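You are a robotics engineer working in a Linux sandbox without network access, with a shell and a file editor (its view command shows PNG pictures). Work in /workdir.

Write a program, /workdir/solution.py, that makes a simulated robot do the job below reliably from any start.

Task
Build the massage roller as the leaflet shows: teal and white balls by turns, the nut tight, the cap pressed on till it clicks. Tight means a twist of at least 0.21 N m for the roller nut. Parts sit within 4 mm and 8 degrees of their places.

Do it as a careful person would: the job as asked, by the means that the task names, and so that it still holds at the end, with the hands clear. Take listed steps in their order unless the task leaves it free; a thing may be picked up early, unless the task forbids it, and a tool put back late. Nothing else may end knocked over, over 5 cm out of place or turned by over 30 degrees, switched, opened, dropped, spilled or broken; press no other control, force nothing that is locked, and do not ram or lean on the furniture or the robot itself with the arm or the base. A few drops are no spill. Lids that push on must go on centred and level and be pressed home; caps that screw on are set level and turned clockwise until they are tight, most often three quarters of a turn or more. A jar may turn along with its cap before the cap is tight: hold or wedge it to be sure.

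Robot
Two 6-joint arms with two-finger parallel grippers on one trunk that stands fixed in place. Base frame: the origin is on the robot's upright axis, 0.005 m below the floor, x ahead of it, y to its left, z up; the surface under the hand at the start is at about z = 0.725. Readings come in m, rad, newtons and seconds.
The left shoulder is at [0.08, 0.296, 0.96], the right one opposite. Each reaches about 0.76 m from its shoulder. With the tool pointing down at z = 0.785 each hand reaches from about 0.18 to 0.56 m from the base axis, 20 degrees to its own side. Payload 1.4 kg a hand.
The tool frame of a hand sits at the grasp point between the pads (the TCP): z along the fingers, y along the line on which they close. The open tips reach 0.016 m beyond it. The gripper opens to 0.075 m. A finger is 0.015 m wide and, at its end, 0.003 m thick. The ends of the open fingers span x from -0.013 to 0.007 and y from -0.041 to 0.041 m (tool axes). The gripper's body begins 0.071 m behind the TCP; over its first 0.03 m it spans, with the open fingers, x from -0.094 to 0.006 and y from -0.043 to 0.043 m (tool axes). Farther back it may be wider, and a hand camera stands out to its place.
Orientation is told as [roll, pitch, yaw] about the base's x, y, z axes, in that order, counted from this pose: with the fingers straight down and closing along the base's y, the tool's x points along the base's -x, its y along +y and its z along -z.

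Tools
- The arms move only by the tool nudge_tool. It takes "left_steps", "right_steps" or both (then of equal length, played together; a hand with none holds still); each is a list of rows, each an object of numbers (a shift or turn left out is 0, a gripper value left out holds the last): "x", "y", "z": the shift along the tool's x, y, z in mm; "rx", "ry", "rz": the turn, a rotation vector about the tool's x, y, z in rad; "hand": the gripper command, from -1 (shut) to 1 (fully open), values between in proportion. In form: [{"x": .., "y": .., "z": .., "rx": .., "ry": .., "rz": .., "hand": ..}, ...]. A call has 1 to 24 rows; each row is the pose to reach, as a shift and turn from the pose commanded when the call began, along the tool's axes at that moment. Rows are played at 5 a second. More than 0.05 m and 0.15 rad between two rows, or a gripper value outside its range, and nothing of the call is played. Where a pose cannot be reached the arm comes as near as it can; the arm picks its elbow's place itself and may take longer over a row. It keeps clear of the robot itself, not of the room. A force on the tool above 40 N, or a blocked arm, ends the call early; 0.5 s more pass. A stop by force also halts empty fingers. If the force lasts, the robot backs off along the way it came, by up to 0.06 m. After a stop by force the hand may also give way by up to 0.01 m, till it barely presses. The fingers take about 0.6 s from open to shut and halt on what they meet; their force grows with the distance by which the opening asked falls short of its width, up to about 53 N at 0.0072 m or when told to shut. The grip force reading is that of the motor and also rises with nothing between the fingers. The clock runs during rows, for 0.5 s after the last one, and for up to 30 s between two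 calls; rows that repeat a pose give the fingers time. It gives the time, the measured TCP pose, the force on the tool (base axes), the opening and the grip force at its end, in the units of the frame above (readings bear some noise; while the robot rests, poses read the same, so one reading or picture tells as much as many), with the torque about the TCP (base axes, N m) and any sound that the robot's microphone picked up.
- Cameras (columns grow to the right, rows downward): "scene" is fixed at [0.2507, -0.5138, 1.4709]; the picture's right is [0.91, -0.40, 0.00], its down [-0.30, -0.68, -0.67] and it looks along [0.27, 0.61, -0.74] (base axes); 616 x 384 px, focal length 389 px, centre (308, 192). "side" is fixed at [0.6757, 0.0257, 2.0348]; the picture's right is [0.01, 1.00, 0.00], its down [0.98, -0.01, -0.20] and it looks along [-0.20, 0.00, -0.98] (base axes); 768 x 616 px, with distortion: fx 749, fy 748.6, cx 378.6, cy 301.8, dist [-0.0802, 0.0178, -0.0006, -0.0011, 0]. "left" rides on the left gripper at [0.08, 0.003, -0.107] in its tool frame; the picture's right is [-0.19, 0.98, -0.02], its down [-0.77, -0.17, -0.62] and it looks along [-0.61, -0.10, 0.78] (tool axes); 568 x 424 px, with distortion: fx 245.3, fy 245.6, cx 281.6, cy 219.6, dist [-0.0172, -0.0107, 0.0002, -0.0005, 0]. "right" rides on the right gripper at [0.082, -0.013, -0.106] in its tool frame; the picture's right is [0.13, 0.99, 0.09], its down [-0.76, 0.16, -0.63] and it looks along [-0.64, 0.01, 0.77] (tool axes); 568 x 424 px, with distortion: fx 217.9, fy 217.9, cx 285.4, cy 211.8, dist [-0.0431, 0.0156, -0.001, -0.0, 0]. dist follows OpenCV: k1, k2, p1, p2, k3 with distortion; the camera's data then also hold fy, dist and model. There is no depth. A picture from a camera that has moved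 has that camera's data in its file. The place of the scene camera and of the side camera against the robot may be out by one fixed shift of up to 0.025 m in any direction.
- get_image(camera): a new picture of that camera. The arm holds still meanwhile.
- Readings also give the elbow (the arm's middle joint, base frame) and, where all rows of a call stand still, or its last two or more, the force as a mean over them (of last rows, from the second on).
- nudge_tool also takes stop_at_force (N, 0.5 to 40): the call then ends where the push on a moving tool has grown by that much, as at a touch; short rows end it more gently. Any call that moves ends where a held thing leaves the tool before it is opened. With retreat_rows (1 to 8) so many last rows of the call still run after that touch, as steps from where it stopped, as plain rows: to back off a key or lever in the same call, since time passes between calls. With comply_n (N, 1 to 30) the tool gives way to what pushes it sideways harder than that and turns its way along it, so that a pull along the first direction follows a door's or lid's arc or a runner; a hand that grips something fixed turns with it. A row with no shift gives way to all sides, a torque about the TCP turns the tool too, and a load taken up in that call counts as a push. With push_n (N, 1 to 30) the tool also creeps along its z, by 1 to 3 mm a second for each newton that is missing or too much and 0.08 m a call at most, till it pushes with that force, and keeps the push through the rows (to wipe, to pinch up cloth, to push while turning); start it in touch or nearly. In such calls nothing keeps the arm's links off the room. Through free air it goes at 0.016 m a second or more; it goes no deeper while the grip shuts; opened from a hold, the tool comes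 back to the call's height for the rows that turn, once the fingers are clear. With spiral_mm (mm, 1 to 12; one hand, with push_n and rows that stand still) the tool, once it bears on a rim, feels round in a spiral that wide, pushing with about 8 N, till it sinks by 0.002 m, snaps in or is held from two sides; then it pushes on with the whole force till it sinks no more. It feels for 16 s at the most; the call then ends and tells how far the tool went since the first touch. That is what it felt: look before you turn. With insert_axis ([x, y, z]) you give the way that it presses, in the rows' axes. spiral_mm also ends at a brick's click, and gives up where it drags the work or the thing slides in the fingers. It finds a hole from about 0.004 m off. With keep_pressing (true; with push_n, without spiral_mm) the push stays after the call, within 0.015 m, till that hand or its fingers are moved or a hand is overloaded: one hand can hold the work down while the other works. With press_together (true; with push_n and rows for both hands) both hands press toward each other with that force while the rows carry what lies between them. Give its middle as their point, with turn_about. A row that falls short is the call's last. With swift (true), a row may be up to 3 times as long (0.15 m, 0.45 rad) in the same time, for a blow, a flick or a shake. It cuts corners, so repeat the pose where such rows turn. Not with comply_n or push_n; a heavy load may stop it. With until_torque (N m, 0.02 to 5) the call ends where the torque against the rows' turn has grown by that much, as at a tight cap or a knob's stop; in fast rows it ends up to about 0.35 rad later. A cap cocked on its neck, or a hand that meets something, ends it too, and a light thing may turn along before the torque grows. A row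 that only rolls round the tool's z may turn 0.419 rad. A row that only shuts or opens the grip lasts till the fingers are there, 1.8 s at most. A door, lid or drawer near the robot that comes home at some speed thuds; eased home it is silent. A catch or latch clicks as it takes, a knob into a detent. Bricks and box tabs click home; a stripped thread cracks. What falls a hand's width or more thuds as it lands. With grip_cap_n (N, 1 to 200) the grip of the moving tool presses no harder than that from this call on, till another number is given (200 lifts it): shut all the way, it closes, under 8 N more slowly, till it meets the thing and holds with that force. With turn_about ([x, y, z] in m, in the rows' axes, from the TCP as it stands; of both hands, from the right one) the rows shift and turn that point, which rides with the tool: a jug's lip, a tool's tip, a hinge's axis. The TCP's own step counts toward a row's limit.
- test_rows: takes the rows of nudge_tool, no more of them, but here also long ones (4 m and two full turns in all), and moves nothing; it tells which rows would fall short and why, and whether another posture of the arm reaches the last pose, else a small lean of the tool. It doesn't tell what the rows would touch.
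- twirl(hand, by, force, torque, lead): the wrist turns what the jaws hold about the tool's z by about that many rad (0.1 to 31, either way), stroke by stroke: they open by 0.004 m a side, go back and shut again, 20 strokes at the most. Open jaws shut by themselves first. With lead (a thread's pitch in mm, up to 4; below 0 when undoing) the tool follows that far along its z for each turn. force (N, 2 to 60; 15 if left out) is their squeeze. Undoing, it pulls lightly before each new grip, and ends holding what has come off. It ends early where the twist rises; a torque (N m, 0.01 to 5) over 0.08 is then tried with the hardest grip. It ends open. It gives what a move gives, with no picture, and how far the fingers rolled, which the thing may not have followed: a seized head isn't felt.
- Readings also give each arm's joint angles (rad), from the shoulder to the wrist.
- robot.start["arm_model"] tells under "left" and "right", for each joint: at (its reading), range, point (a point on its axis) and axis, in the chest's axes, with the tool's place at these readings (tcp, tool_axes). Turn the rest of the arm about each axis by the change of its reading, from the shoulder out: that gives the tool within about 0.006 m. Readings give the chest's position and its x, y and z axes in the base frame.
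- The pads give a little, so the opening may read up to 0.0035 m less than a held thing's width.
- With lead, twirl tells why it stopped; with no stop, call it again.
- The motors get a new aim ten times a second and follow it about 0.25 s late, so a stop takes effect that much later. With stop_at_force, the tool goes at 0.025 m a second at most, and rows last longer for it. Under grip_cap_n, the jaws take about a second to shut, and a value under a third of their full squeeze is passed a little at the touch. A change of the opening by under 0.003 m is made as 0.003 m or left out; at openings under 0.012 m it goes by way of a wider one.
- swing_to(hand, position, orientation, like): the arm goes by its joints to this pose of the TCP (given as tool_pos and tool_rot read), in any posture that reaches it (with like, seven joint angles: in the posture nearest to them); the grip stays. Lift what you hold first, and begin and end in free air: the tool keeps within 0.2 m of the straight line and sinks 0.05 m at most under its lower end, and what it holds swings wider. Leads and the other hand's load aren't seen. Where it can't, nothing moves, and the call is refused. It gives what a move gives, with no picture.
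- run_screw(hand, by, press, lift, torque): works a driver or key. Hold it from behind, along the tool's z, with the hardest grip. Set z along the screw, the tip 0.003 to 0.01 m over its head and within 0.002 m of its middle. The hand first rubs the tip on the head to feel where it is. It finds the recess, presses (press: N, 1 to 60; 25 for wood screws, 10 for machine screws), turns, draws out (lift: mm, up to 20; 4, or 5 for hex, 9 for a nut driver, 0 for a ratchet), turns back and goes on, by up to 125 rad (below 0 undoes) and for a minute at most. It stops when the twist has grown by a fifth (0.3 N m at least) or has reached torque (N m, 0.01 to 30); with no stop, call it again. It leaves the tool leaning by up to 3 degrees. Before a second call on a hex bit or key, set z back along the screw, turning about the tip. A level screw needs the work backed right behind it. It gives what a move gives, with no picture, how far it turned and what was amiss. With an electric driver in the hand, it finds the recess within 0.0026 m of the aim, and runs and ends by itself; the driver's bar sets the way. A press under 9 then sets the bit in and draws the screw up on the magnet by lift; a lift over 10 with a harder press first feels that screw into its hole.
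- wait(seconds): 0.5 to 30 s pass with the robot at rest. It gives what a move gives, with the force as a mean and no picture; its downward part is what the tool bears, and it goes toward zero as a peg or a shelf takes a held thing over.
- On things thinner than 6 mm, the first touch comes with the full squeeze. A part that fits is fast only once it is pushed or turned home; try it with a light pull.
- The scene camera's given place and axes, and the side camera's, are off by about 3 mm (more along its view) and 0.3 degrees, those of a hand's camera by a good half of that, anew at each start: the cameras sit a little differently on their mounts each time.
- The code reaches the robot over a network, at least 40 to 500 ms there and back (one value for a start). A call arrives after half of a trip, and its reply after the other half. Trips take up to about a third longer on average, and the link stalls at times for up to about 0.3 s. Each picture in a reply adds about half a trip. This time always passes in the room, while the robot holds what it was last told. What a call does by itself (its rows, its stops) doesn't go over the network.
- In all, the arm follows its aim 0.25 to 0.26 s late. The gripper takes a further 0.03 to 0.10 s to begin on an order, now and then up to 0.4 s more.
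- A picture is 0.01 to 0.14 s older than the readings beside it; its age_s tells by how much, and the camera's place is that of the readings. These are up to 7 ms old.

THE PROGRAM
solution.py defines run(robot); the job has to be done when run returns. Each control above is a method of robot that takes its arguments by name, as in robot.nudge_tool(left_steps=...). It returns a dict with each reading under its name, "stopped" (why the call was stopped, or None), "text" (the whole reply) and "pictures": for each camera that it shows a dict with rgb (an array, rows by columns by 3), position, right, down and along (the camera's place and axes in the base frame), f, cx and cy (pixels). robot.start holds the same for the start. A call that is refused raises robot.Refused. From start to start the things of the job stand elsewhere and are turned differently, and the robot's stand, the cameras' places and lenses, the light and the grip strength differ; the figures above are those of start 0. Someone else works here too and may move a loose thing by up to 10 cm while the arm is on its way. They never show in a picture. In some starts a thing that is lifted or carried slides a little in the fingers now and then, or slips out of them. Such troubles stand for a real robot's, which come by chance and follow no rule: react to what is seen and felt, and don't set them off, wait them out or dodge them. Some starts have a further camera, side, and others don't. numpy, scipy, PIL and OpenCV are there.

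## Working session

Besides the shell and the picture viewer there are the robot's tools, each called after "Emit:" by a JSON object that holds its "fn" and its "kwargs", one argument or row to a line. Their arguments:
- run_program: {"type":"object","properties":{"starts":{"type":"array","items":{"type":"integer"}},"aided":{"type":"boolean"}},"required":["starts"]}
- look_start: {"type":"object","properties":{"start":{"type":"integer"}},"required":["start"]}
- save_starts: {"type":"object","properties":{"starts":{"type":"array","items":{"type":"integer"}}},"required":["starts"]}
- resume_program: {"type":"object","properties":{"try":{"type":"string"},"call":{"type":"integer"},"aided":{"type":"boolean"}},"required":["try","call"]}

Start 0 reads:
time_s: 0.0
left_tool_pos: [0.3127, 0.2422, 0.9972]
left_tool_rot: [0.002, -0.002, -0.005]
left_force: [-0.7, 1.1, 0.3]
left_moment: [0.01, 0.0, -0.01]
left_finger_gap: 0.075
left_gripper_force: 0.1
left_joint angles: [0.194, 0.113, 0.0, 1.635, 1.391, 1.574, 0.19]
left_elbow: [0.1089, 0.2902, 1.222]
right_tool_pos: [0.2679, -0.0519, 0.9586]
right_tool_rot: [-0.014, -0.007, 0.012]
right_force: [-0.5, -0.5, -1.8]
right_moment: [0.01, -0.01, 0.0]
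right_finger_gap: 0.075
right_gripper_force: 0.0
right_joint angles: [0.785, 0.319, 0.0, 1.536, 1.29, 1.585, 0.773]
right_elbow: [0.1331, -0.2271, 1.211]
chest position: [0.0, -0.0002, 0.96]
chest axes: [[1.0, -0.0004, 0.0], [0.0004, 1.0, 0.0], [0.0, 0.0, 1.0]]
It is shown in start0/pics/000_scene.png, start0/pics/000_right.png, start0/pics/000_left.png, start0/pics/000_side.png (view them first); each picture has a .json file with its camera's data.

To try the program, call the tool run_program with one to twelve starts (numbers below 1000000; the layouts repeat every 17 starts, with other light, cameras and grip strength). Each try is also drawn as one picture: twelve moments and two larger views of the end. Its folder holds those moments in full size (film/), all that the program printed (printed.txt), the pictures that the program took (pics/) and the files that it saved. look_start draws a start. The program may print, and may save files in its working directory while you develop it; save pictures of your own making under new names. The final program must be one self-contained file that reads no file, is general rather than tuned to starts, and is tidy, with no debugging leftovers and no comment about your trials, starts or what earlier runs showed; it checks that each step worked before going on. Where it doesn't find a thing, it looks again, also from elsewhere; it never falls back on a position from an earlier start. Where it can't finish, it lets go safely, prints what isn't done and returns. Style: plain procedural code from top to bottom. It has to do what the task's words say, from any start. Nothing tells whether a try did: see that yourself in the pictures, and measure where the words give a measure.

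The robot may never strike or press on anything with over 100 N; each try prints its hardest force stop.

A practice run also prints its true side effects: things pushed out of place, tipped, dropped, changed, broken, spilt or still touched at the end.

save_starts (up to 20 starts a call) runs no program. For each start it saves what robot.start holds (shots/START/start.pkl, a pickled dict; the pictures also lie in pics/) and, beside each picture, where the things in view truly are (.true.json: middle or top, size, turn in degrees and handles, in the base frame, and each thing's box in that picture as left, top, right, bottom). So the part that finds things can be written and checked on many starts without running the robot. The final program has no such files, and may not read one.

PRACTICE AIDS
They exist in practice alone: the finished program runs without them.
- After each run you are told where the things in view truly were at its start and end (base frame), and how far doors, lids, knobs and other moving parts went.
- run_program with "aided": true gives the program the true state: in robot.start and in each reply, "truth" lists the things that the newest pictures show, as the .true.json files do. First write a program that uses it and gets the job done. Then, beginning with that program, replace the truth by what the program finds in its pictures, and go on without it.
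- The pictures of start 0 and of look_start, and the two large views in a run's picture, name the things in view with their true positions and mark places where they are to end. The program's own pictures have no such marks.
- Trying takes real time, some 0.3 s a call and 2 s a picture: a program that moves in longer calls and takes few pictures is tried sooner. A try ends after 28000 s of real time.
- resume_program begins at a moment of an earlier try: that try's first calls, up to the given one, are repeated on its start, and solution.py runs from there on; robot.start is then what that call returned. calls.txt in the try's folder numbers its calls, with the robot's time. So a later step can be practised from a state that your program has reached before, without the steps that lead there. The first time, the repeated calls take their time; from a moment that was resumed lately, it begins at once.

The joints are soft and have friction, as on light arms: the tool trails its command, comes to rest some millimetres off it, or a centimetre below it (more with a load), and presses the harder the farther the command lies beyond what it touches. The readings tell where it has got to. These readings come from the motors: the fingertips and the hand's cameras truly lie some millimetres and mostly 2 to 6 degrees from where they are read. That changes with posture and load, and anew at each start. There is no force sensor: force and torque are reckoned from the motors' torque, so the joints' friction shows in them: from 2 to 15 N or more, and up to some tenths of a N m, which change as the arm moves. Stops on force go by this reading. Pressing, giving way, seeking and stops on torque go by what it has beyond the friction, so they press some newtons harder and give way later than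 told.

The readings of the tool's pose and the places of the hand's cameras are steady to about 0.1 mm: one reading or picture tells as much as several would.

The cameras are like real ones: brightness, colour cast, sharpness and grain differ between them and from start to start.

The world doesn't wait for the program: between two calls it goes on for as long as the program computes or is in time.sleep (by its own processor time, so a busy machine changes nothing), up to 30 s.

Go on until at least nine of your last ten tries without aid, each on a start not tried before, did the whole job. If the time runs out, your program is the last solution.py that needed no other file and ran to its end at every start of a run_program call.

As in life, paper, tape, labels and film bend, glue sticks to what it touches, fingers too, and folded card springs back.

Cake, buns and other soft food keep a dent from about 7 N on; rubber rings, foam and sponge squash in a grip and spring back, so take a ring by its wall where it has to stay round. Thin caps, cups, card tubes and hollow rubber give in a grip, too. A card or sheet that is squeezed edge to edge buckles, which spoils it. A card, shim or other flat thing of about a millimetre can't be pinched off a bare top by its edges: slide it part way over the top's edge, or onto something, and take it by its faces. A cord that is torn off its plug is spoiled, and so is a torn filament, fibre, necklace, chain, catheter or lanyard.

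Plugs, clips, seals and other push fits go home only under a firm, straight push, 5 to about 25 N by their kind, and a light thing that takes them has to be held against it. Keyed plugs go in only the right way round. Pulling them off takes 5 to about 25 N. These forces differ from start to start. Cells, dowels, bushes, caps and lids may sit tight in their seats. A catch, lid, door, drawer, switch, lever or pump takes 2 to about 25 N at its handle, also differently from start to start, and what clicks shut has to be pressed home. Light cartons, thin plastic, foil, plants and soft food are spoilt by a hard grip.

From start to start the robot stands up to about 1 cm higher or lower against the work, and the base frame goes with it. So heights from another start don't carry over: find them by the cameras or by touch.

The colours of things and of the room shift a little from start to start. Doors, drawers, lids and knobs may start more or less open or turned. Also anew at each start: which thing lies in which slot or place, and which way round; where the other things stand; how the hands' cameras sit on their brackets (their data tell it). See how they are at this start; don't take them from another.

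```bash
cd /workdir; ls -laR . | head -50; cat start0/pics/*.json; nproc; free -g; python3 -V; pip list 2>/dev/null
```

```text
.:
total 16
drwxr-xr-x  4 agent agent 4096 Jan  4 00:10 .
drwxr-xr-x 22 root  root  4096 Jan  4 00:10 ..
drwxr-xr-x  2 agent agent 4096 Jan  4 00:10 pics
drwxr-xr-x  3 agent agent 4096 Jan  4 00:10 start0

./pics:
total 8
drwxr-xr-x 2 agent agent 4096 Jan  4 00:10 .
drwxr-xr-x 4 agent agent 4096 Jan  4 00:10 ..

./start0:
total 12
drwxr-xr-x 3 agent agent 4096 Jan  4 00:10 .
drwxr-xr-x 4 agent agent 4096 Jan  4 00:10 ..
drwxr-xr-x 2 agent agent 4096 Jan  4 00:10 pics

./start0/pics:
total 1928
drwxr-xr-x 2 agent agent   4096 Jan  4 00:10 .
drwxr-xr-x 3 agent agent   4096 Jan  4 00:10 ..
-rw-r--r-- 1 agent agent    275 Jan  1  1970 000_left.json
-rw-r--r-- 1 agent agent 395580 Jan  1  1970 000_left.png
-rw-r--r-- 1 agent agent    275 Jan  1  1970 000_right.json
-rw-r--r-- 1 agent agent 394214 Jan  1  1970 000_right.png
-rw-r--r-- 1 agent agent    199 Jan  1  1970 000_scene.json
-rw-r--r-- 1 agent agent 426196 Jan  1  1970 000_scene.png
-rw-r--r-- 1 agent agent    274 Jan  1  1970 000_side.json
-rw-r--r-- 1 agent agent 721505 Jan  1  1970 000_side.png
{"position": [0.2318, 0.2453, 1.103], "right": [0.1971, 0.98, 0.0255], "down": [0.7647, -0.1699, 0.6217], "along": [0.6136, -0.103, -0.7829], "f": 245.3, "cx": 281.6, "cy": 219.6, "fy": 245.6, "dist": [-0.0172, -0.0107, 0.0002, -0.0005, 0], "model": "radial", "age_s": 0.031}{"position": [0.1859, -0.0634, 1.0629], "right": [-0.1378, 0.9844, -0.1097], "down": [0.7497, 0.176, 0.6379], "along": [0.6472, 0.0057, -0.7623], "f": 217.9, "cx": 285.4, "cy": 211.8, "fy": 217.9, "dist": [-0.0431, 0.0156, -0.001, -0.0, 0], "model": "radial", "age_s": 0.041}{"position": [0.2507, -0.5138, 1.4709], "right": [0.9144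, -0.4049, 0.0], "down": [-0.3005, -0.6786, -0.6703], "along": [0.2714, 0.6129, -0.7421], "f": 389.1, "cx": 308.0, "cy": 192.0, "age_s": 0.063}{"position": [0.6757, 0.0257, 2.0348], "right": [0.0149, 0.9999, 0.0], "down": [0.98, -0.0146, -0.1984], "along": [-0.1984, 0.003, -0.9801], "f": 749.0, "cx": 378.6, "cy": 301.8, "fy": 748.6, "dist": [-0.0802, 0.0178, -0.0006, -0.0011, 0], "model": "radial", "age_s": 0.091}2
               total        used        free      shared  buff/cache   available
Mem:               3           0           3           0           0           3
Swap:              0           0           0
Python 3.13.15
```

View /workdir/start0/pics/000_scene.png

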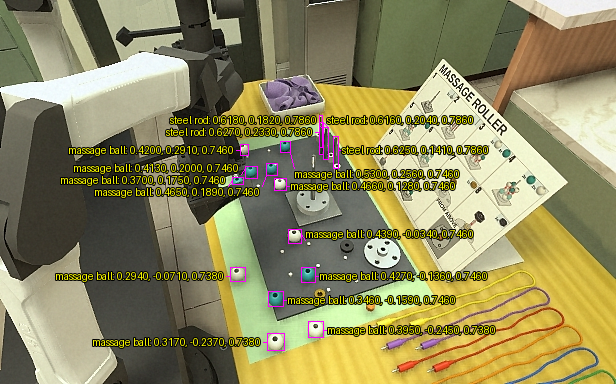

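View /workdir/start0/pics/000_right.png

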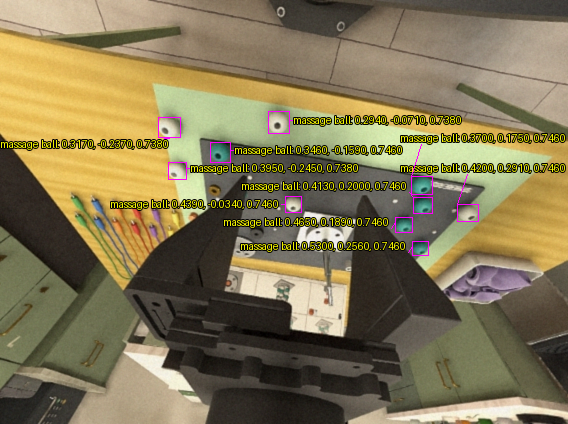

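View /workdir/start0/pics/000_left.png

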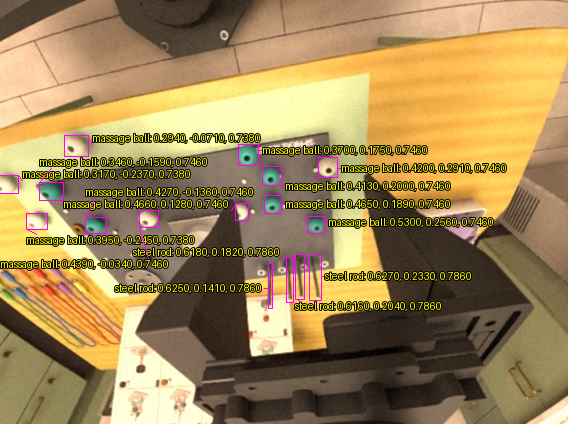

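View /workdir/start0/pics/000_side.png

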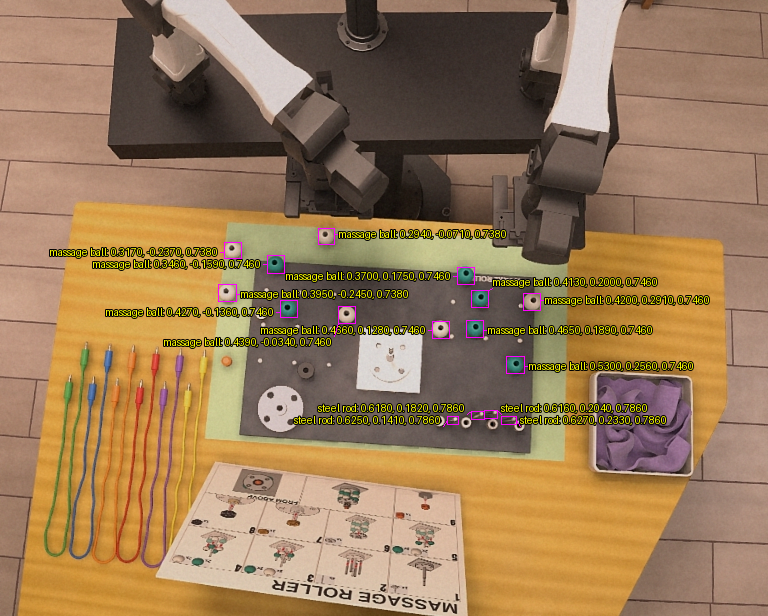

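Emit:
{"fn": "save_starts", "kwargs": {
  "starts": [0,1,2,3,4,5,6,7,8,9,10,11,12,13,14,15,16]
}}

```text
shots/0: start.pkl, pics/000_scene.true.json, pics/000_right.true.json, pics/000_left.true.json, pics/000_side.true.json
shots/1: start.pkl, pics/000_scene.true.json, pics/000_right.true.json, pics/000_left.true.json, pics/000_side.true.json
shots/2: start.pkl, pics/000_scene.true.json, pics/000_right.true.json, pics/000_left.true.json, pics/000_side.true.json
shots/3: start.pkl, pics/000_scene.true.json, pics/000_right.true.json, pics/000_left.true.json, pics/000_side.true.json
shots/4: start.pkl, pics/000_scene.true.json, pics/000_right.true.json, pics/000_left.true.json, pics/000_side.true.json
shots/5: start.pkl, pics/000_scene.true.json, pics/000_right.true.json, pics/000_left.true.json, pics/000_side.true.json
shots/6: start.pkl, pics/000_scene.true.json, pics/000_right.true.json, pics/000_left.true.json, pics/000_side.true.json
shots/7: start.pkl, pics/000_scene.true.json, pics/000_right.true.json, pics/000_left.true.json, pics/000_side.true.json
shots/8: start.pkl, pics/000_scene.true.json, pics/000_right.true.json, pics/000_left.true.json, pics/000_side.true.json
shots/9: start.pkl, pics/000_scene.true.json, pics/000_right.true.json, pics/000_left.true.json, pics/000_side.true.json
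shots/10: start.pkl, pics/000_scene.true.json, pics/000_right.true.json, pics/000_left.true.json, pics/000_side.true.json
shots/11: start.pkl, pics/000_scene.true.json, pics/000_right.true.json, pics/000_left.true.json, pics/000_side.true.json
shots/12: start.pkl, pics/000_scene.true.json, pics/000_right.true.json, pics/000_left.true.json, pics/000_side.true.json
shots/13: start.pkl, pics/000_scene.true.json, pics/000_right.true.json, pics/000_left.true.json, pics/000_side.true.json
shots/14: start.pkl, pics/000_scene.true.json, pics/000_right.true.json, pics/000_left.true.json, pics/000_side.true.json
shots/15: start.pkl, pics/000_scene.true.json, pics/000_right.true.json, pics/000_left.true.json, pics/000_side.true.json
shots/16: start.pkl, pics/000_scene.true.json, pics/000_right.true.json, pics/000_left.true.json, pics/000_side.true.json
```

```bash
cd /workdir; ls shots/0 shots/0/pics; cat shots/0/pics/000_side.true.json; echo; python3 -c "
import pickle
s=pickle.load(open('shots/0/start.pkl','rb'))
for k,v in s.items():
    if k=='pictures':
        for c,p in v.items(): print(c,{a:(b if a!='rgb' else b.shape) for a,b in p.items()})
    else: print(k,repr(v))
import cv2,scipy,numpy;print(cv2.__version__,scipy.__version__,numpy.__version__)
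"; python3 -c "import torch" ; python3 -c "import matplotlib"; python3 -c "import sklearn"; which gcc g++ cc
```

```text
shots/0:
pics
start.pkl

shots/0/pics:
000_left.json
000_left.png
000_left.true.json
000_right.json
000_right.png
000_right.true.json
000_scene.json
000_scene.png
000_scene.true.json
000_side.json
000_side.png
000_side.true.json
{"time_s": 0.0, "things": [{"name": "steel rod", "centre": [0.627, 0.233, 0.786], "size": [0.008, 0.008, 0.106], "yaw": -47.0, "tilt": 0, "foot_top_z": [0.733, 0.839], "box": [501, 416, 516, 424]}, {"name": "steel rod", "centre": [0.616, 0.204, 0.786], "size": [0.008, 0.008, 0.106], "yaw": 6.0, "tilt": 0, "foot_top_z": [0.733, 0.839], "box": [484, 410, 497, 418]}, {"name": "steel rod", "centre": [0.618, 0.182, 0.786], "size": [0.008, 0.008, 0.106], "yaw": -72.0, "tilt": 0, "foot_top_z": [0.733, 0.839], "box": [471, 411, 484, 419]}, {"name": "steel rod", "centre": [0.625, 0.141, 0.786], "size": [0.008, 0.008, 0.106], "yaw": 33.0, "tilt": 0, "foot_top_z": [0.733, 0.839], "box": [447, 416, 458, 424]}, {"name": "massage ball", "centre": [0.53, 0.256, 0.746], "size": [0.031, 0.031, 0.027], "yaw": -128.0, "tilt": 0, "foot_top_z": [0.733, 0.76], "box": [506, 356, 524, 373]}, {"name": "massage ball", "centre": [0.395, -0.245, 0.738], "size": [0.031, 0.031, 0.027], "yaw": -163.0, "tilt": 0, "foot_top_z": [0.725, 0.752], "box": [218, 284, 236, 301]}, {"name": "massage ball", "centre": [0.465, 0.189, 0.746], "size": [0.031, 0.031, 0.027], "yaw": 178.0, "tilt": 0, "foot_top_z": [0.733, 0.76], "box": [466, 320, 483, 337]}, {"name": "massage ball", "centre": [0.466, 0.128, 0.746], "size": [0.031, 0.031, 0.027], "yaw": 57.0, "tilt": 0, "foot_top_z": [0.733, 0.76], "box": [432, 321, 449, 338]}, {"name": "massage ball", "centre": [0.439, -0.034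, 0.746], "size": [0.031, 0.031, 0.027], "yaw": -116.0, "tilt": 0, "foot_top_z": [0.733, 0.76], "box": [338, 306, 355, 323]}, {"name": "massage ball", "centre": [0.427, -0.136, 0.746], "size": [0.031, 0.031, 0.027], "yaw": -137.0, "tilt": 0, "foot_top_z": [0.733, 0.76], "box": [280, 300, 297, 317]}, {"name": "massage ball", "centre": [0.317, -0.237, 0.738], "size": [0.031, 0.031, 0.027], "yaw": -96.0, "tilt": 0, "foot_top_z": [0.725, 0.752], "box": [224, 242, 241, 258]}, {"name": "massage ball", "centre": [0.346, -0.159, 0.746], "size": [0.031, 0.031, 0.027], "yaw": 92.0, "tilt": 0, "foot_top_z": [0.733, 0.76], "box": [267, 255, 284, 273]}, {"name": "massage ball", "centre": [0.413, 0.2, 0.746], "size": [0.031, 0.031, 0.027], "yaw": 36.0, "tilt": 0, "foot_top_z": [0.733, 0.76], "box": [471, 290, 488, 307]}, {"name": "massage ball", "centre": [0.42, 0.291, 0.746], "size": [0.031, 0.031, 0.027], "yaw": -131.0, "tilt": 0, "foot_top_z": [0.733, 0.76], "box": [523, 293, 540, 310]}, {"name": "massage ball", "centre": [0.37, 0.175, 0.746], "size": [0.031, 0.031, 0.027], "yaw": -58.0, "tilt": 0, "foot_top_z": [0.733, 0.76], "box": [457, 267, 474, 284]}, {"name": "massage ball", "centre": [0.294, -0.071, 0.738], "size": [0.031, 0.031, 0.027], "yaw": 49.0, "tilt": 0, "foot_top_z": [0.725, 0.752], "box": [318, 228, 334, 244]}]}
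stopped None
text 'time_s: 0.0\nleft_tool_pos: [0.3127, 0.2422, 0.9972]\nleft_tool_rot: [0.002, -0.002, -0.005]\nleft_force: [-0.7, 1.1, 0.3]\nleft_moment: [0.01, 0.0, -0.01]\nleft_finger_gap: 0.075\nleft_gripper_force: 0.1\nleft_joint angles: [0.194, 0.113, 0.0, 1.635, 1.391, 1.574, 0.19]\nleft_elbow: [0.1089, 0.2902, 1.222]\nright_tool_pos: [0.2679, -0.0519, 0.9586]\nright_tool_rot: [-0.014, -0.007, 0.012]\nright_force: [-0.5, -0.5, -1.8]\nright_moment: [0.01, -0.01, 0.0]\nright_finger_gap: 0.075\nright_gripper_force: 0.0\nright_joint angles: [0.785, 0.319, 0.0, 1.536, 1.29, 1.585, 0.773]\nright_elbow: [0.1331, -0.2271, 1.211]\nchest position: [0.0, -0.0002, 0.96]\nchest axes: [[1.0, -0.0004, 0.0], [0.0004, 1.0, 0.0], [0.0, 0.0, 1.0]]'
time_s 0.0
left_tool_pos [0.3127, 0.2422, 0.9972]
left_tool_rot [0.002, -0.002, -0.005]
left_force [-0.7, 1.1, 0.3]
left_moment [0.01, 0.0, -0.01]
left_finger_gap 0.075
left_gripper_force 0.1
left_joint angles [0.194, 0.113, 0.0, 1.635, 1.391, 1.574, 0.19]
left_elbow [0.1089, 0.2902, 1.222]
right_tool_pos [0.2679, -0.0519, 0.9586]
right_tool_rot [-0.014, -0.007, 0.012]
right_force [-0.5, -0.5, -1.8]
right_moment [0.01, -0.01, 0.0]
right_finger_gap 0.075
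right_gripper_force 0.0
right_joint angles [0.785, 0.319, 0.0, 1.536, 1.29, 1.585, 0.773]
right_elbow [0.1331, -0.2271, 1.211]
chest position [0.0, -0.0002, 0.96]
chest axes [[1.0, -0.0004, 0.0], [0.0004, 1.0, 0.0], [0.0, 0.0, 1.0]]
scene {'position': array([ 0.2507, -0.5138,  1.4709]), 'right': array([ 0.9144, -0.4049,  0.    ]), 'down': array([-0.3005, -0.6786, -0.6703]), 'along': array([ 0.2714,  0.6129, -0.7421]), 'f': 389.1, 'cx': 308.0, 'cy': 192.0, 'age_s': 0.063, 'rgb': (384, 616, 3)}
right {'position': array([ 0.1859, -0.0634,  1.0629]), 'right': array([-0.1378,  0.9844, -0.1097]), 'down': array([0.7497, 0.176 , 0.6379]), 'along': array([ 0.6472,  0.0057, -0.7623]), 'f': 217.9, 'cx': 285.4, 'cy': 211.8, 'fy': 217.9, 'dist': array([-0.0431,  0.0156, -0.001 , -0.    ,  0.    ]), 'model': 'radial', 'age_s': 0.041, 'rgb': (424, 568, 3)}
left {'position': array([0.2318, 0.2453, 1.103 ]), 'right': array([0.1971, 0.98  , 0.0255]), 'down': array([ 0.7647, -0.1699,  0.6217]), 'along': array([ 0.6136, -0.103 , -0.7829]), 'f': 245.3, 'cx': 281.6, 'cy': 219.6, 'fy': 245.6, 'dist': array([-0.0172, -0.0107,  0.0002, -0.0005,  0.    ]), 'model': 'radial', 'age_s': 0.031, 'rgb': (424, 568, 3)}
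side {'position': array([0.6757, 0.0257, 2.0348]), 'right': array([0.0149, 0.9999, 0.    ]), 'down': array([ 0.98  , -0.0146, -0.1984]), 'along': array([-0.1984,  0.003 , -0.9801]), 'f': 749.0, 'cx': 378.6, 'cy': 301.8, 'fy': 748.6, 'dist': array([-0.0802,  0.0178, -0.0006, -0.0011,  0.    ]), 'model': 'radial', 'age_s': 0.091, 'rgb': (616, 768, 3)}
arm_model {'left': {'at': [0.19426, 0.11397, 0.0, 1.63607, 1.39033, 1.57359, 0.18989], 'range': [[-2.58309, 3.01942], [-1.53589, 2.05949], [0.0, 0.0], [0.03491, 3.05433], [-1.53589, 1.53589], [0.03491, 3.10669], [-2.05949, 2.05949]], 'point': [[0.06, 0.3, -0.0409], [0.0796, 0.2961, 0.0], [0.0796, 0.2961, 0.0], [0.1091, 0.2903, 0.2623], [0.3561, 0.2417, 0.2776], [0.395, 0.2341, 0.2037], [0.3563, 0.2418, 0.1683]], 'axis': [[0.0, 0.0, -1.0], [0.193, 0.9812, 0.0], [0.0, 0.0, 0.0], [0.193, 0.9812, 0.0], [0.193, 0.9812, 0.0], [0.9812, -0.193, 0.0013], [-0.0018, -0.0026, 1.0]], 'slides': [False, False, False, False, False, False, False], 'tcp': [0.3125, 0.2424, 0.0373], 'tool_axes': [[-1.0, 0.0042, -0.0018], [0.0042, 1.0, 0.0026], [0.0018, 0.0026, -1.0]]}, 'right': {'at': [0.78592, 0.32027, 0.0, 1.53589, 1.28997, 1.58476, 0.7737], 'range': [[-2.58309, 3.01942], [-1.53589, 2.05949], [0.0, 0.0], [0.03491, 3.05433], [-1.53589, 1.53589], [0.03491, 3.10669], [-2.05949, 2.05949]], 'point': [[0.06, -0.3, -0.0409], [0.0741, -0.2858, 0.0], [0.0741, -0.2858, 0.0], [0.1329, -0.227, 0.2506], [0.3109, -0.0488, 0.2392], [0.3386, -0.0211, 0.165], [0.311, -0.0495, 0.1299]], 'axis': [[0.0, 0.0, 1.0], [-0.7075, 0.7068, 0.0], [0.0, 0.0, 0.0], [-0.7075, 0.7068, 0.0], [-0.7075, 0.7068, 0.0], [-0.7067, -0.7075, 0.0045], [0.0067, -0.0131, -0.9999]], 'slides': [False, False, False, False, False, False, False], 'tcp': [0.2678, -0.0517, -0.0014], 'tool_axes':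 [[-0.9999, -0.0122, -0.0065], [-0.0121, 0.9998, -0.0132], [0.0067, -0.0131, -0.9999]]}}
4.12.0 1.16.1 2.3.5Traceback (most recent call last):
  File "<string>", line 1, in <module>
    import torch
ModuleNotFoundError: No module named 'torch'
Traceback (most recent call last):
  File "<string>", line 1, in <module>
    import matplotlib
ModuleNotFoundError: No module named 'matplotlib'
Traceback (most recent call last):
  File "<string>", line 1, in <module>
    import sklearn
ModuleNotFoundError: No module named 'sklearn'
which: no gcc in (/usr/local/sbin:/usr/local/bin:/usr/sbin:/usr/bin:/sbin:/bin)
which: no g++ in (/usr/local/sbin:/usr/local/bin:/usr/sbin:/usr/bin:/sbin:/bin)
which: no cc in (/usr/local/sbin:/usr/local/bin:/usr/sbin:/usr/bin:/sbin:/bin)
```

```bash
cd /workdir; mkdir -p v; cat > crop.py <<'E'
import sys,cv2
f,x0,y0,x1,y1,s,o=sys.argv[1:8]
im=cv2.imread(f)[int(y0):int(y1),int(x0):int(x1)]
im=cv2.resize(im,None,fx=float(s),fy=float(s),interpolation=cv2.INTER_CUBIC)
if len(sys.argv)>8: im=cv2.rotate(im,cv2.ROTATE_180)
cv2.imwrite(o,im)
E
python3 crop.py shots/0/pics/000_side.png 150 455 480 616 4.5 v/a.png r
python3 crop.py shots/0/pics/000_side.png 195 215 580 470 4 v/b.png
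python3 crop.py shots/0/pics/000_scene.png 200 50 580 370 4 v/c.png
cat shots/*/pics/*.true.json | grep -o '"name": "[^"]*"' | sort | uniq -c
```

```text
    816 "name": "massage ball"
    272 "name": "steel rod"
```

View /workdir/v/a.png

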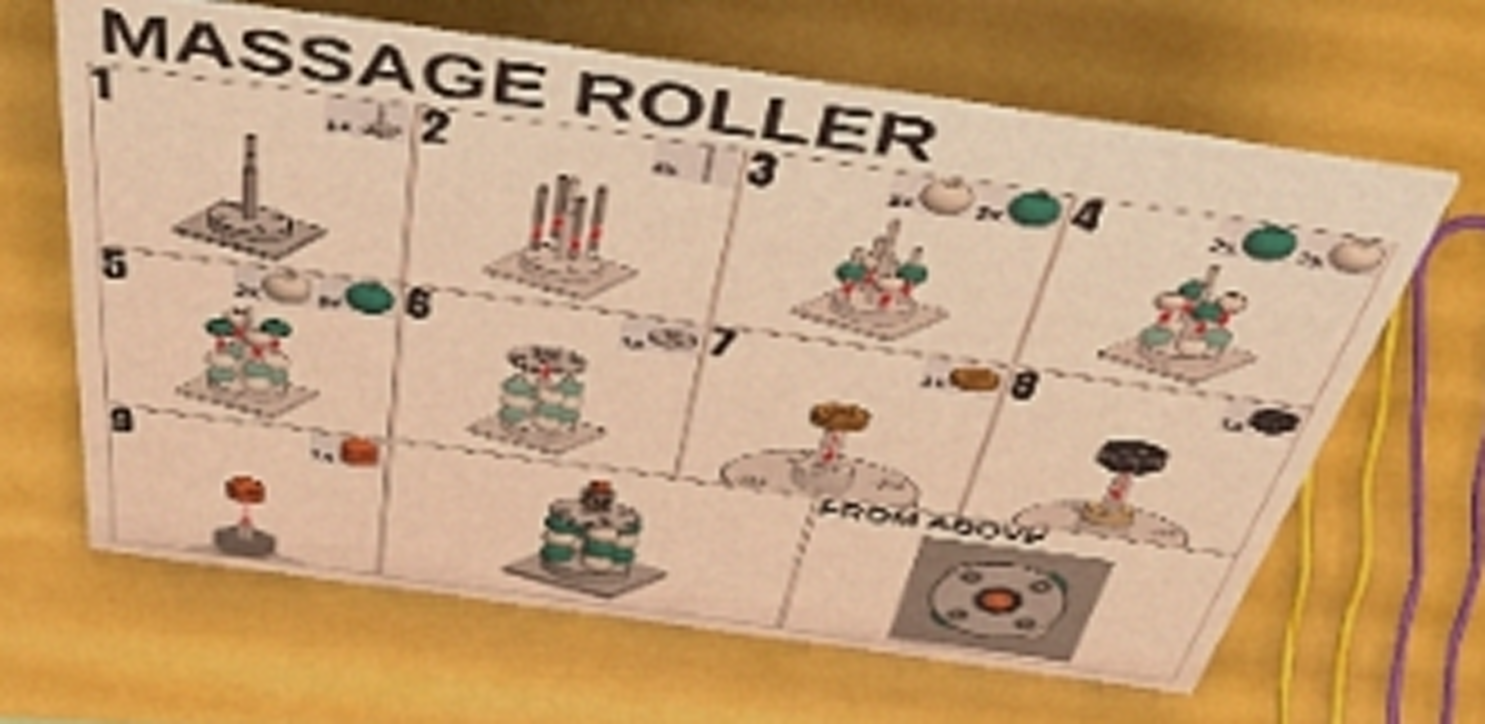

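View /workdir/v/b.png

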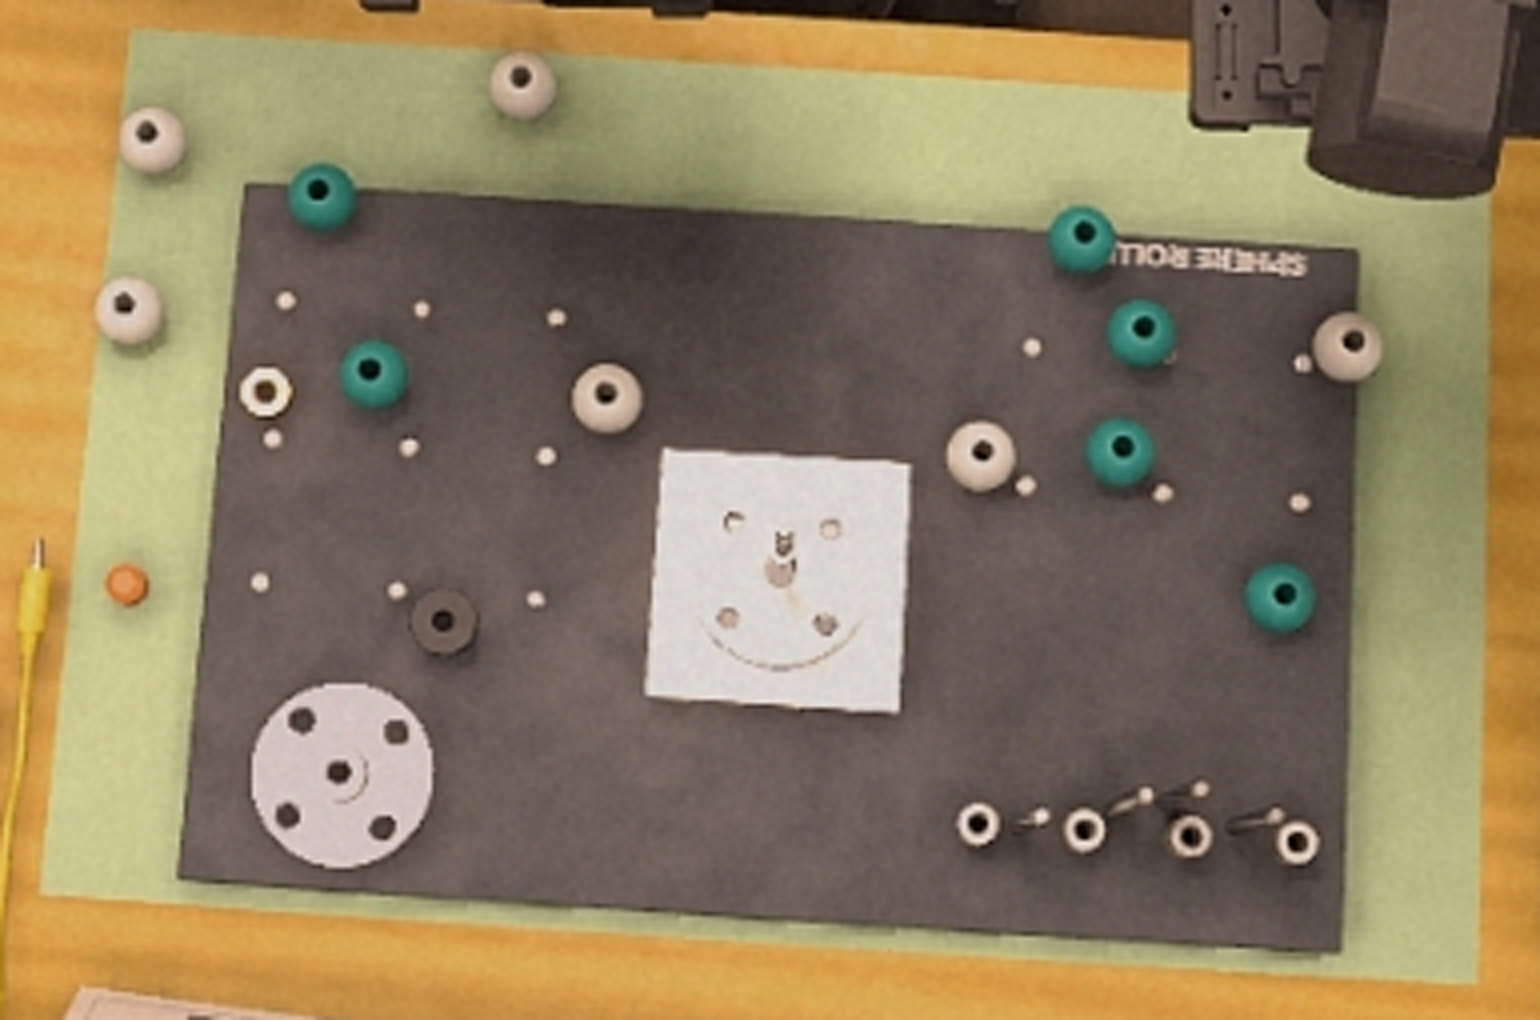

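View /workdir/v/c.png

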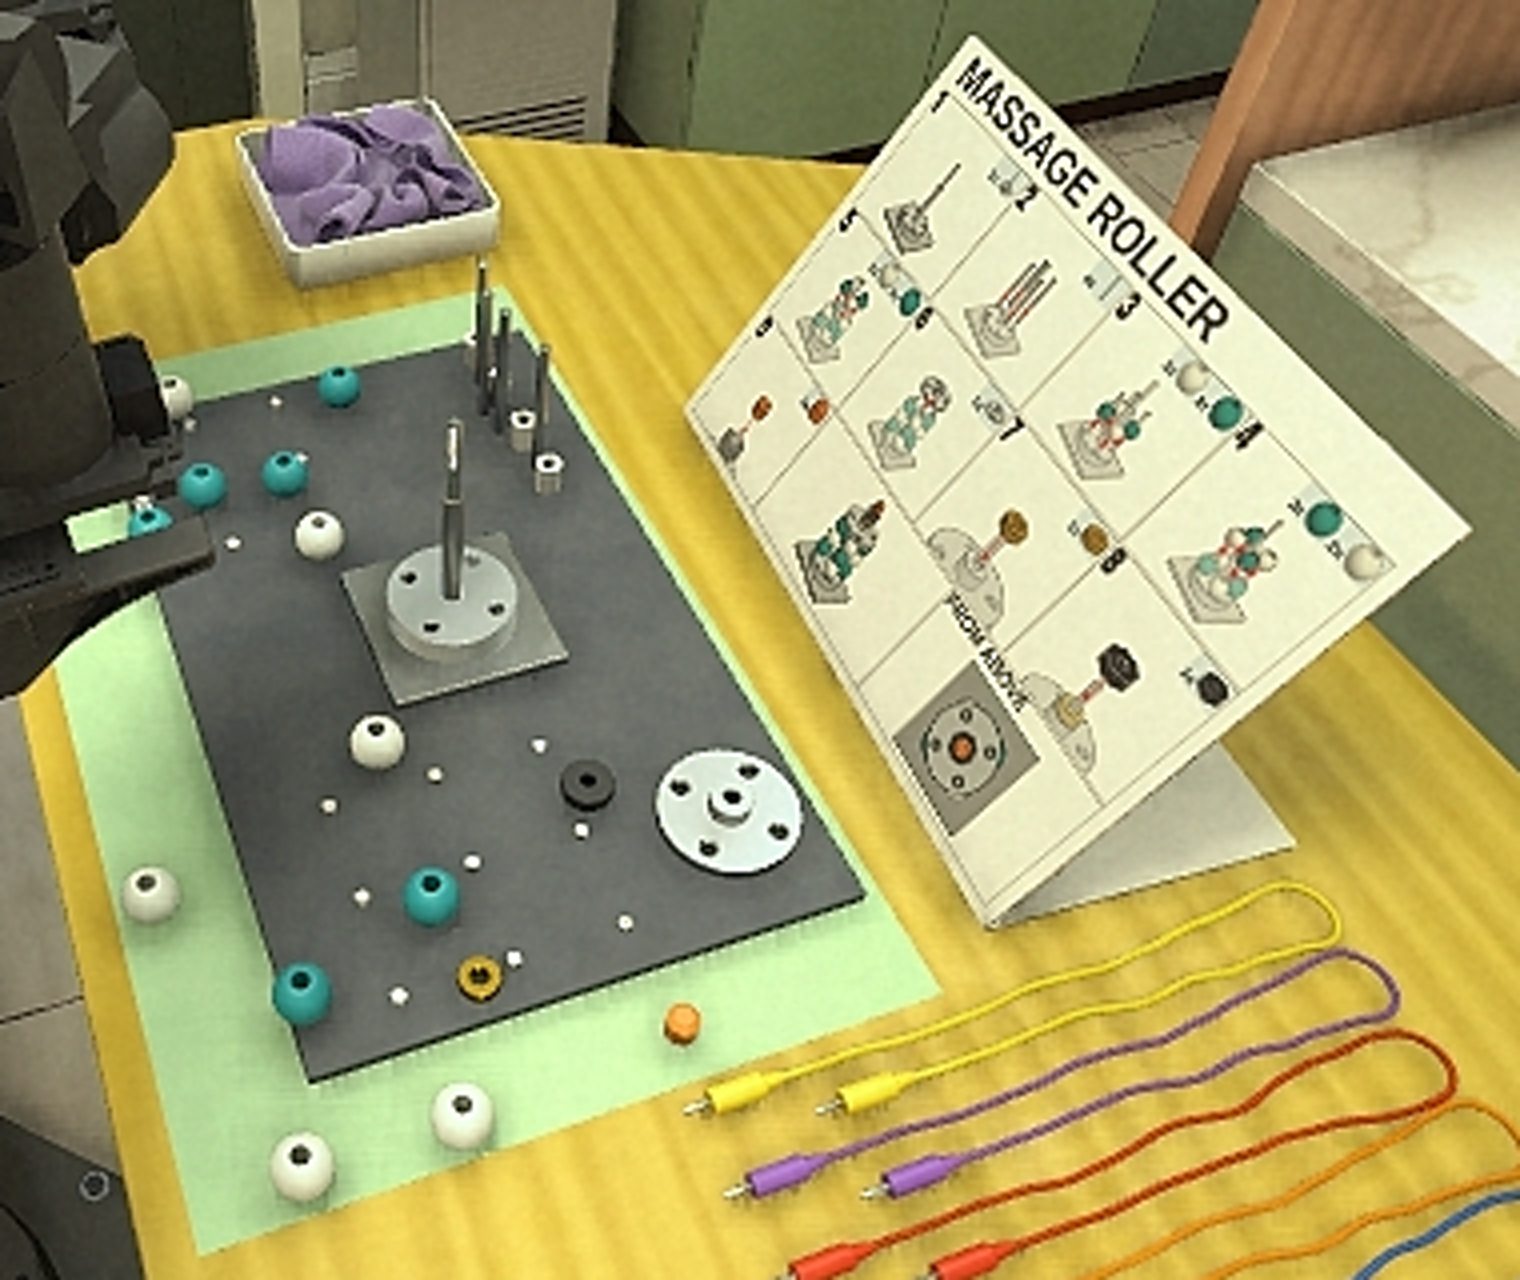

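```bash
cd /workdir; cat > mont.py <<'E'
import sys,cv2,numpy as np
def mont(ims,cols,o,s=1.0):
    ims=[cv2.resize(i,None,fx=s,fy=s,interpolation=cv2.INTER_CUBIC if s>1 else cv2.INTER_AREA) for i in ims]
    h=max(i.shape[0] for i in ims);w=max(i.shape[1] for i in ims)
    rows=(len(ims)+cols-1)//cols
    M=np.zeros((rows*h,cols*w,3),np.uint8)
    for k,i in enumerate(ims):
        M[k//cols*h:k//cols*h+i.shape[0],k%cols*w:k%cols*w+i.shape[1]]=i
    cv2.imwrite(o,M)
if __name__=='__main__':
    mont([cv2.imread(f) for f in sys.argv[4:]],int(sys.argv[2]),sys.argv[1],float(sys.argv[3]))
E
python3 mont.py v/a.png 3 0.75 shots/{1,2,3,4,5,6,7,8,9}/pics/000_side.png
python3 mont.py v/b.png 3 1 shots/{1,2,3,4,5,6,7,8,9}/pics/000_scene.png
python3 - <<'E'
import pickle,json,numpy as np
for i in range(17):
    s=pickle.load(open(f'shots/{i}/start.pkl','rb'))
    print(i,s['left_tool_pos'],s['right_tool_pos'],[(c,p['position'].round(2).tolist(),p['f'],p['rgb'].shape[:2]) for c,p in s['pictures'].items() if c in('scene','side')],s['pictures']['left']['f'],s['pictures']['right']['f'])
E
```

```text
0 [0.3127, 0.2422, 0.9972] [0.2679, -0.0519, 0.9586] [('scene', [0.25, -0.51, 1.47], 389.1, (384, 616)), ('side', [0.68, 0.03, 2.03], 749.0, (616, 768))] 245.3 217.9
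1 [0.2637, 0.4607, 1.01] [0.3252, -0.5213, 0.9456] [('scene', [0.34, 0.6, 1.62], 527.5, (384, 616)), ('side', [0.17, -0.15, 1.83], 595.9, (616, 768))] 253.6 252.4
2 [0.3038, 0.1404, 0.9548] [0.2532, -0.4741, 0.9774] [('scene', [1.12, -0.1, 1.41], 487.2, (384, 616)), ('side', [0.28, -0.35, 1.71], 626.5, (616, 768))] 226.8 199.1
3 [0.2628, 0.0645, 0.9966] [0.365, -0.2571, 0.9488] [('scene', [0.28, 0.6, 1.28], 442.5, (384, 616)), ('side', [0.77, -0.09, 1.63], 638.6, (616, 768))] 225.1 254.3
4 [0.3015, 0.1431, 0.9945] [0.3087, -0.1221, 1.0049] [('scene', [0.3, -0.79, 1.3], 440.1, (384, 616)), ('side', [0.13, -0.2, 2.0], 756.5, (616, 768))] 202.0 208.2
5 [0.3542, 0.4782, 0.9554] [0.3232, -0.2248, 0.976] [('scene', [0.48, 0.57, 1.62], 527.5, (384, 616)), ('side', [0.2, 0.09, 1.8], 613.1, (616, 768))] 215.3 262.8
6 [0.2623, 0.4628, 0.9867] [0.3, -0.1429, 0.9816] [('scene', [-0.19, -1.19, 1.66], 527.5, (384, 616)), ('side', [0.46, 0.32, 1.73], 734.2, (616, 768))] 224.0 230.7
7 [0.3577, 0.2326, 0.9585] [0.2691, -0.071, 1.0189] [('scene', [0.9, -0.19, 1.52], 434.7, (384, 616)), ('side', [0.27, -0.1, 1.68], 629.5, (616, 768))] 233.3 216.7
8 [0.2982, 0.1456, 0.9882] [0.2734, -0.447, 1.0073] [('scene', [0.71, 0.33, 1.58], 464.4, (384, 616)), ('side', [0.26, -0.34, 1.72], 632.2, (616, 768))] 233.2 261.8
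9 [0.3705, 0.364, 0.9484] [0.3108, -0.3664, 0.9749] [('scene', [1.1, 0.29, 1.38], 490.4, (384, 616)), ('side', [0.15, -0.03, 1.69], 610.1, (616, 768))] 269.8 229.1
10 [0.3354, 0.205, 0.9455] [0.2687, -0.0395, 0.9469] [('scene', [-0.04, -0.92, 1.54], 527.5, (384, 616)), ('side', [0.67, -0.04, 1.66], 573.5, (616, 768))] 252.1 244.6
11 [0.3504, 0.1825, 0.9607] [0.2614, -0.0676, 0.9853] [('scene', [1.04, 0.01, 1.45], 449.9, (384, 616)), ('side', [0.08, -0.32, 2.01], 787.2, (616, 768))] 258.4 241.7
12 [0.3008, 0.2586, 0.9516] [0.3066, -0.376, 0.9549] [('scene', [1.05, 0.14, 1.47], 474.3, (384, 616)), ('side', [0.28, -0.05, 1.75], 620.7, (616, 768))] 233.3 206.8
13 [0.3106, 0.1218, 0.9911] [0.3367, -0.2052, 0.9663] [('scene', [0.09, 0.57, 1.35], 527.5, (384, 616)), ('side', [0.5, 0.11, 1.69], 628.9, (616, 768))] 249.7 280.3
14 [0.3355, 0.2107, 0.9752] [0.3617, -0.468, 0.9488] [('scene', [0.95, -0.44, 1.47], 427.4, (384, 616)), ('side', [0.18, -0.21, 1.75], 623.9, (616, 768))] 224.4 237.7
15 [0.3501, 0.1797, 0.9496] [0.3106, -0.115, 0.9503] [('scene', [1.05, 0.01, 1.43], 479.6, (384, 616)), ('side', [0.3, -0.18, 1.67], 602.0, (616, 768))] 248.9 197.7
16 [0.302, 0.2557, 0.9735] [0.2688, -0.0242, 0.9498] [('scene', [0.33, 0.77, 1.35], 508.7, (384, 616)), ('side', [0.67, 0.01, 1.65], 596.9, (616, 768))] 264.7 234.0
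```

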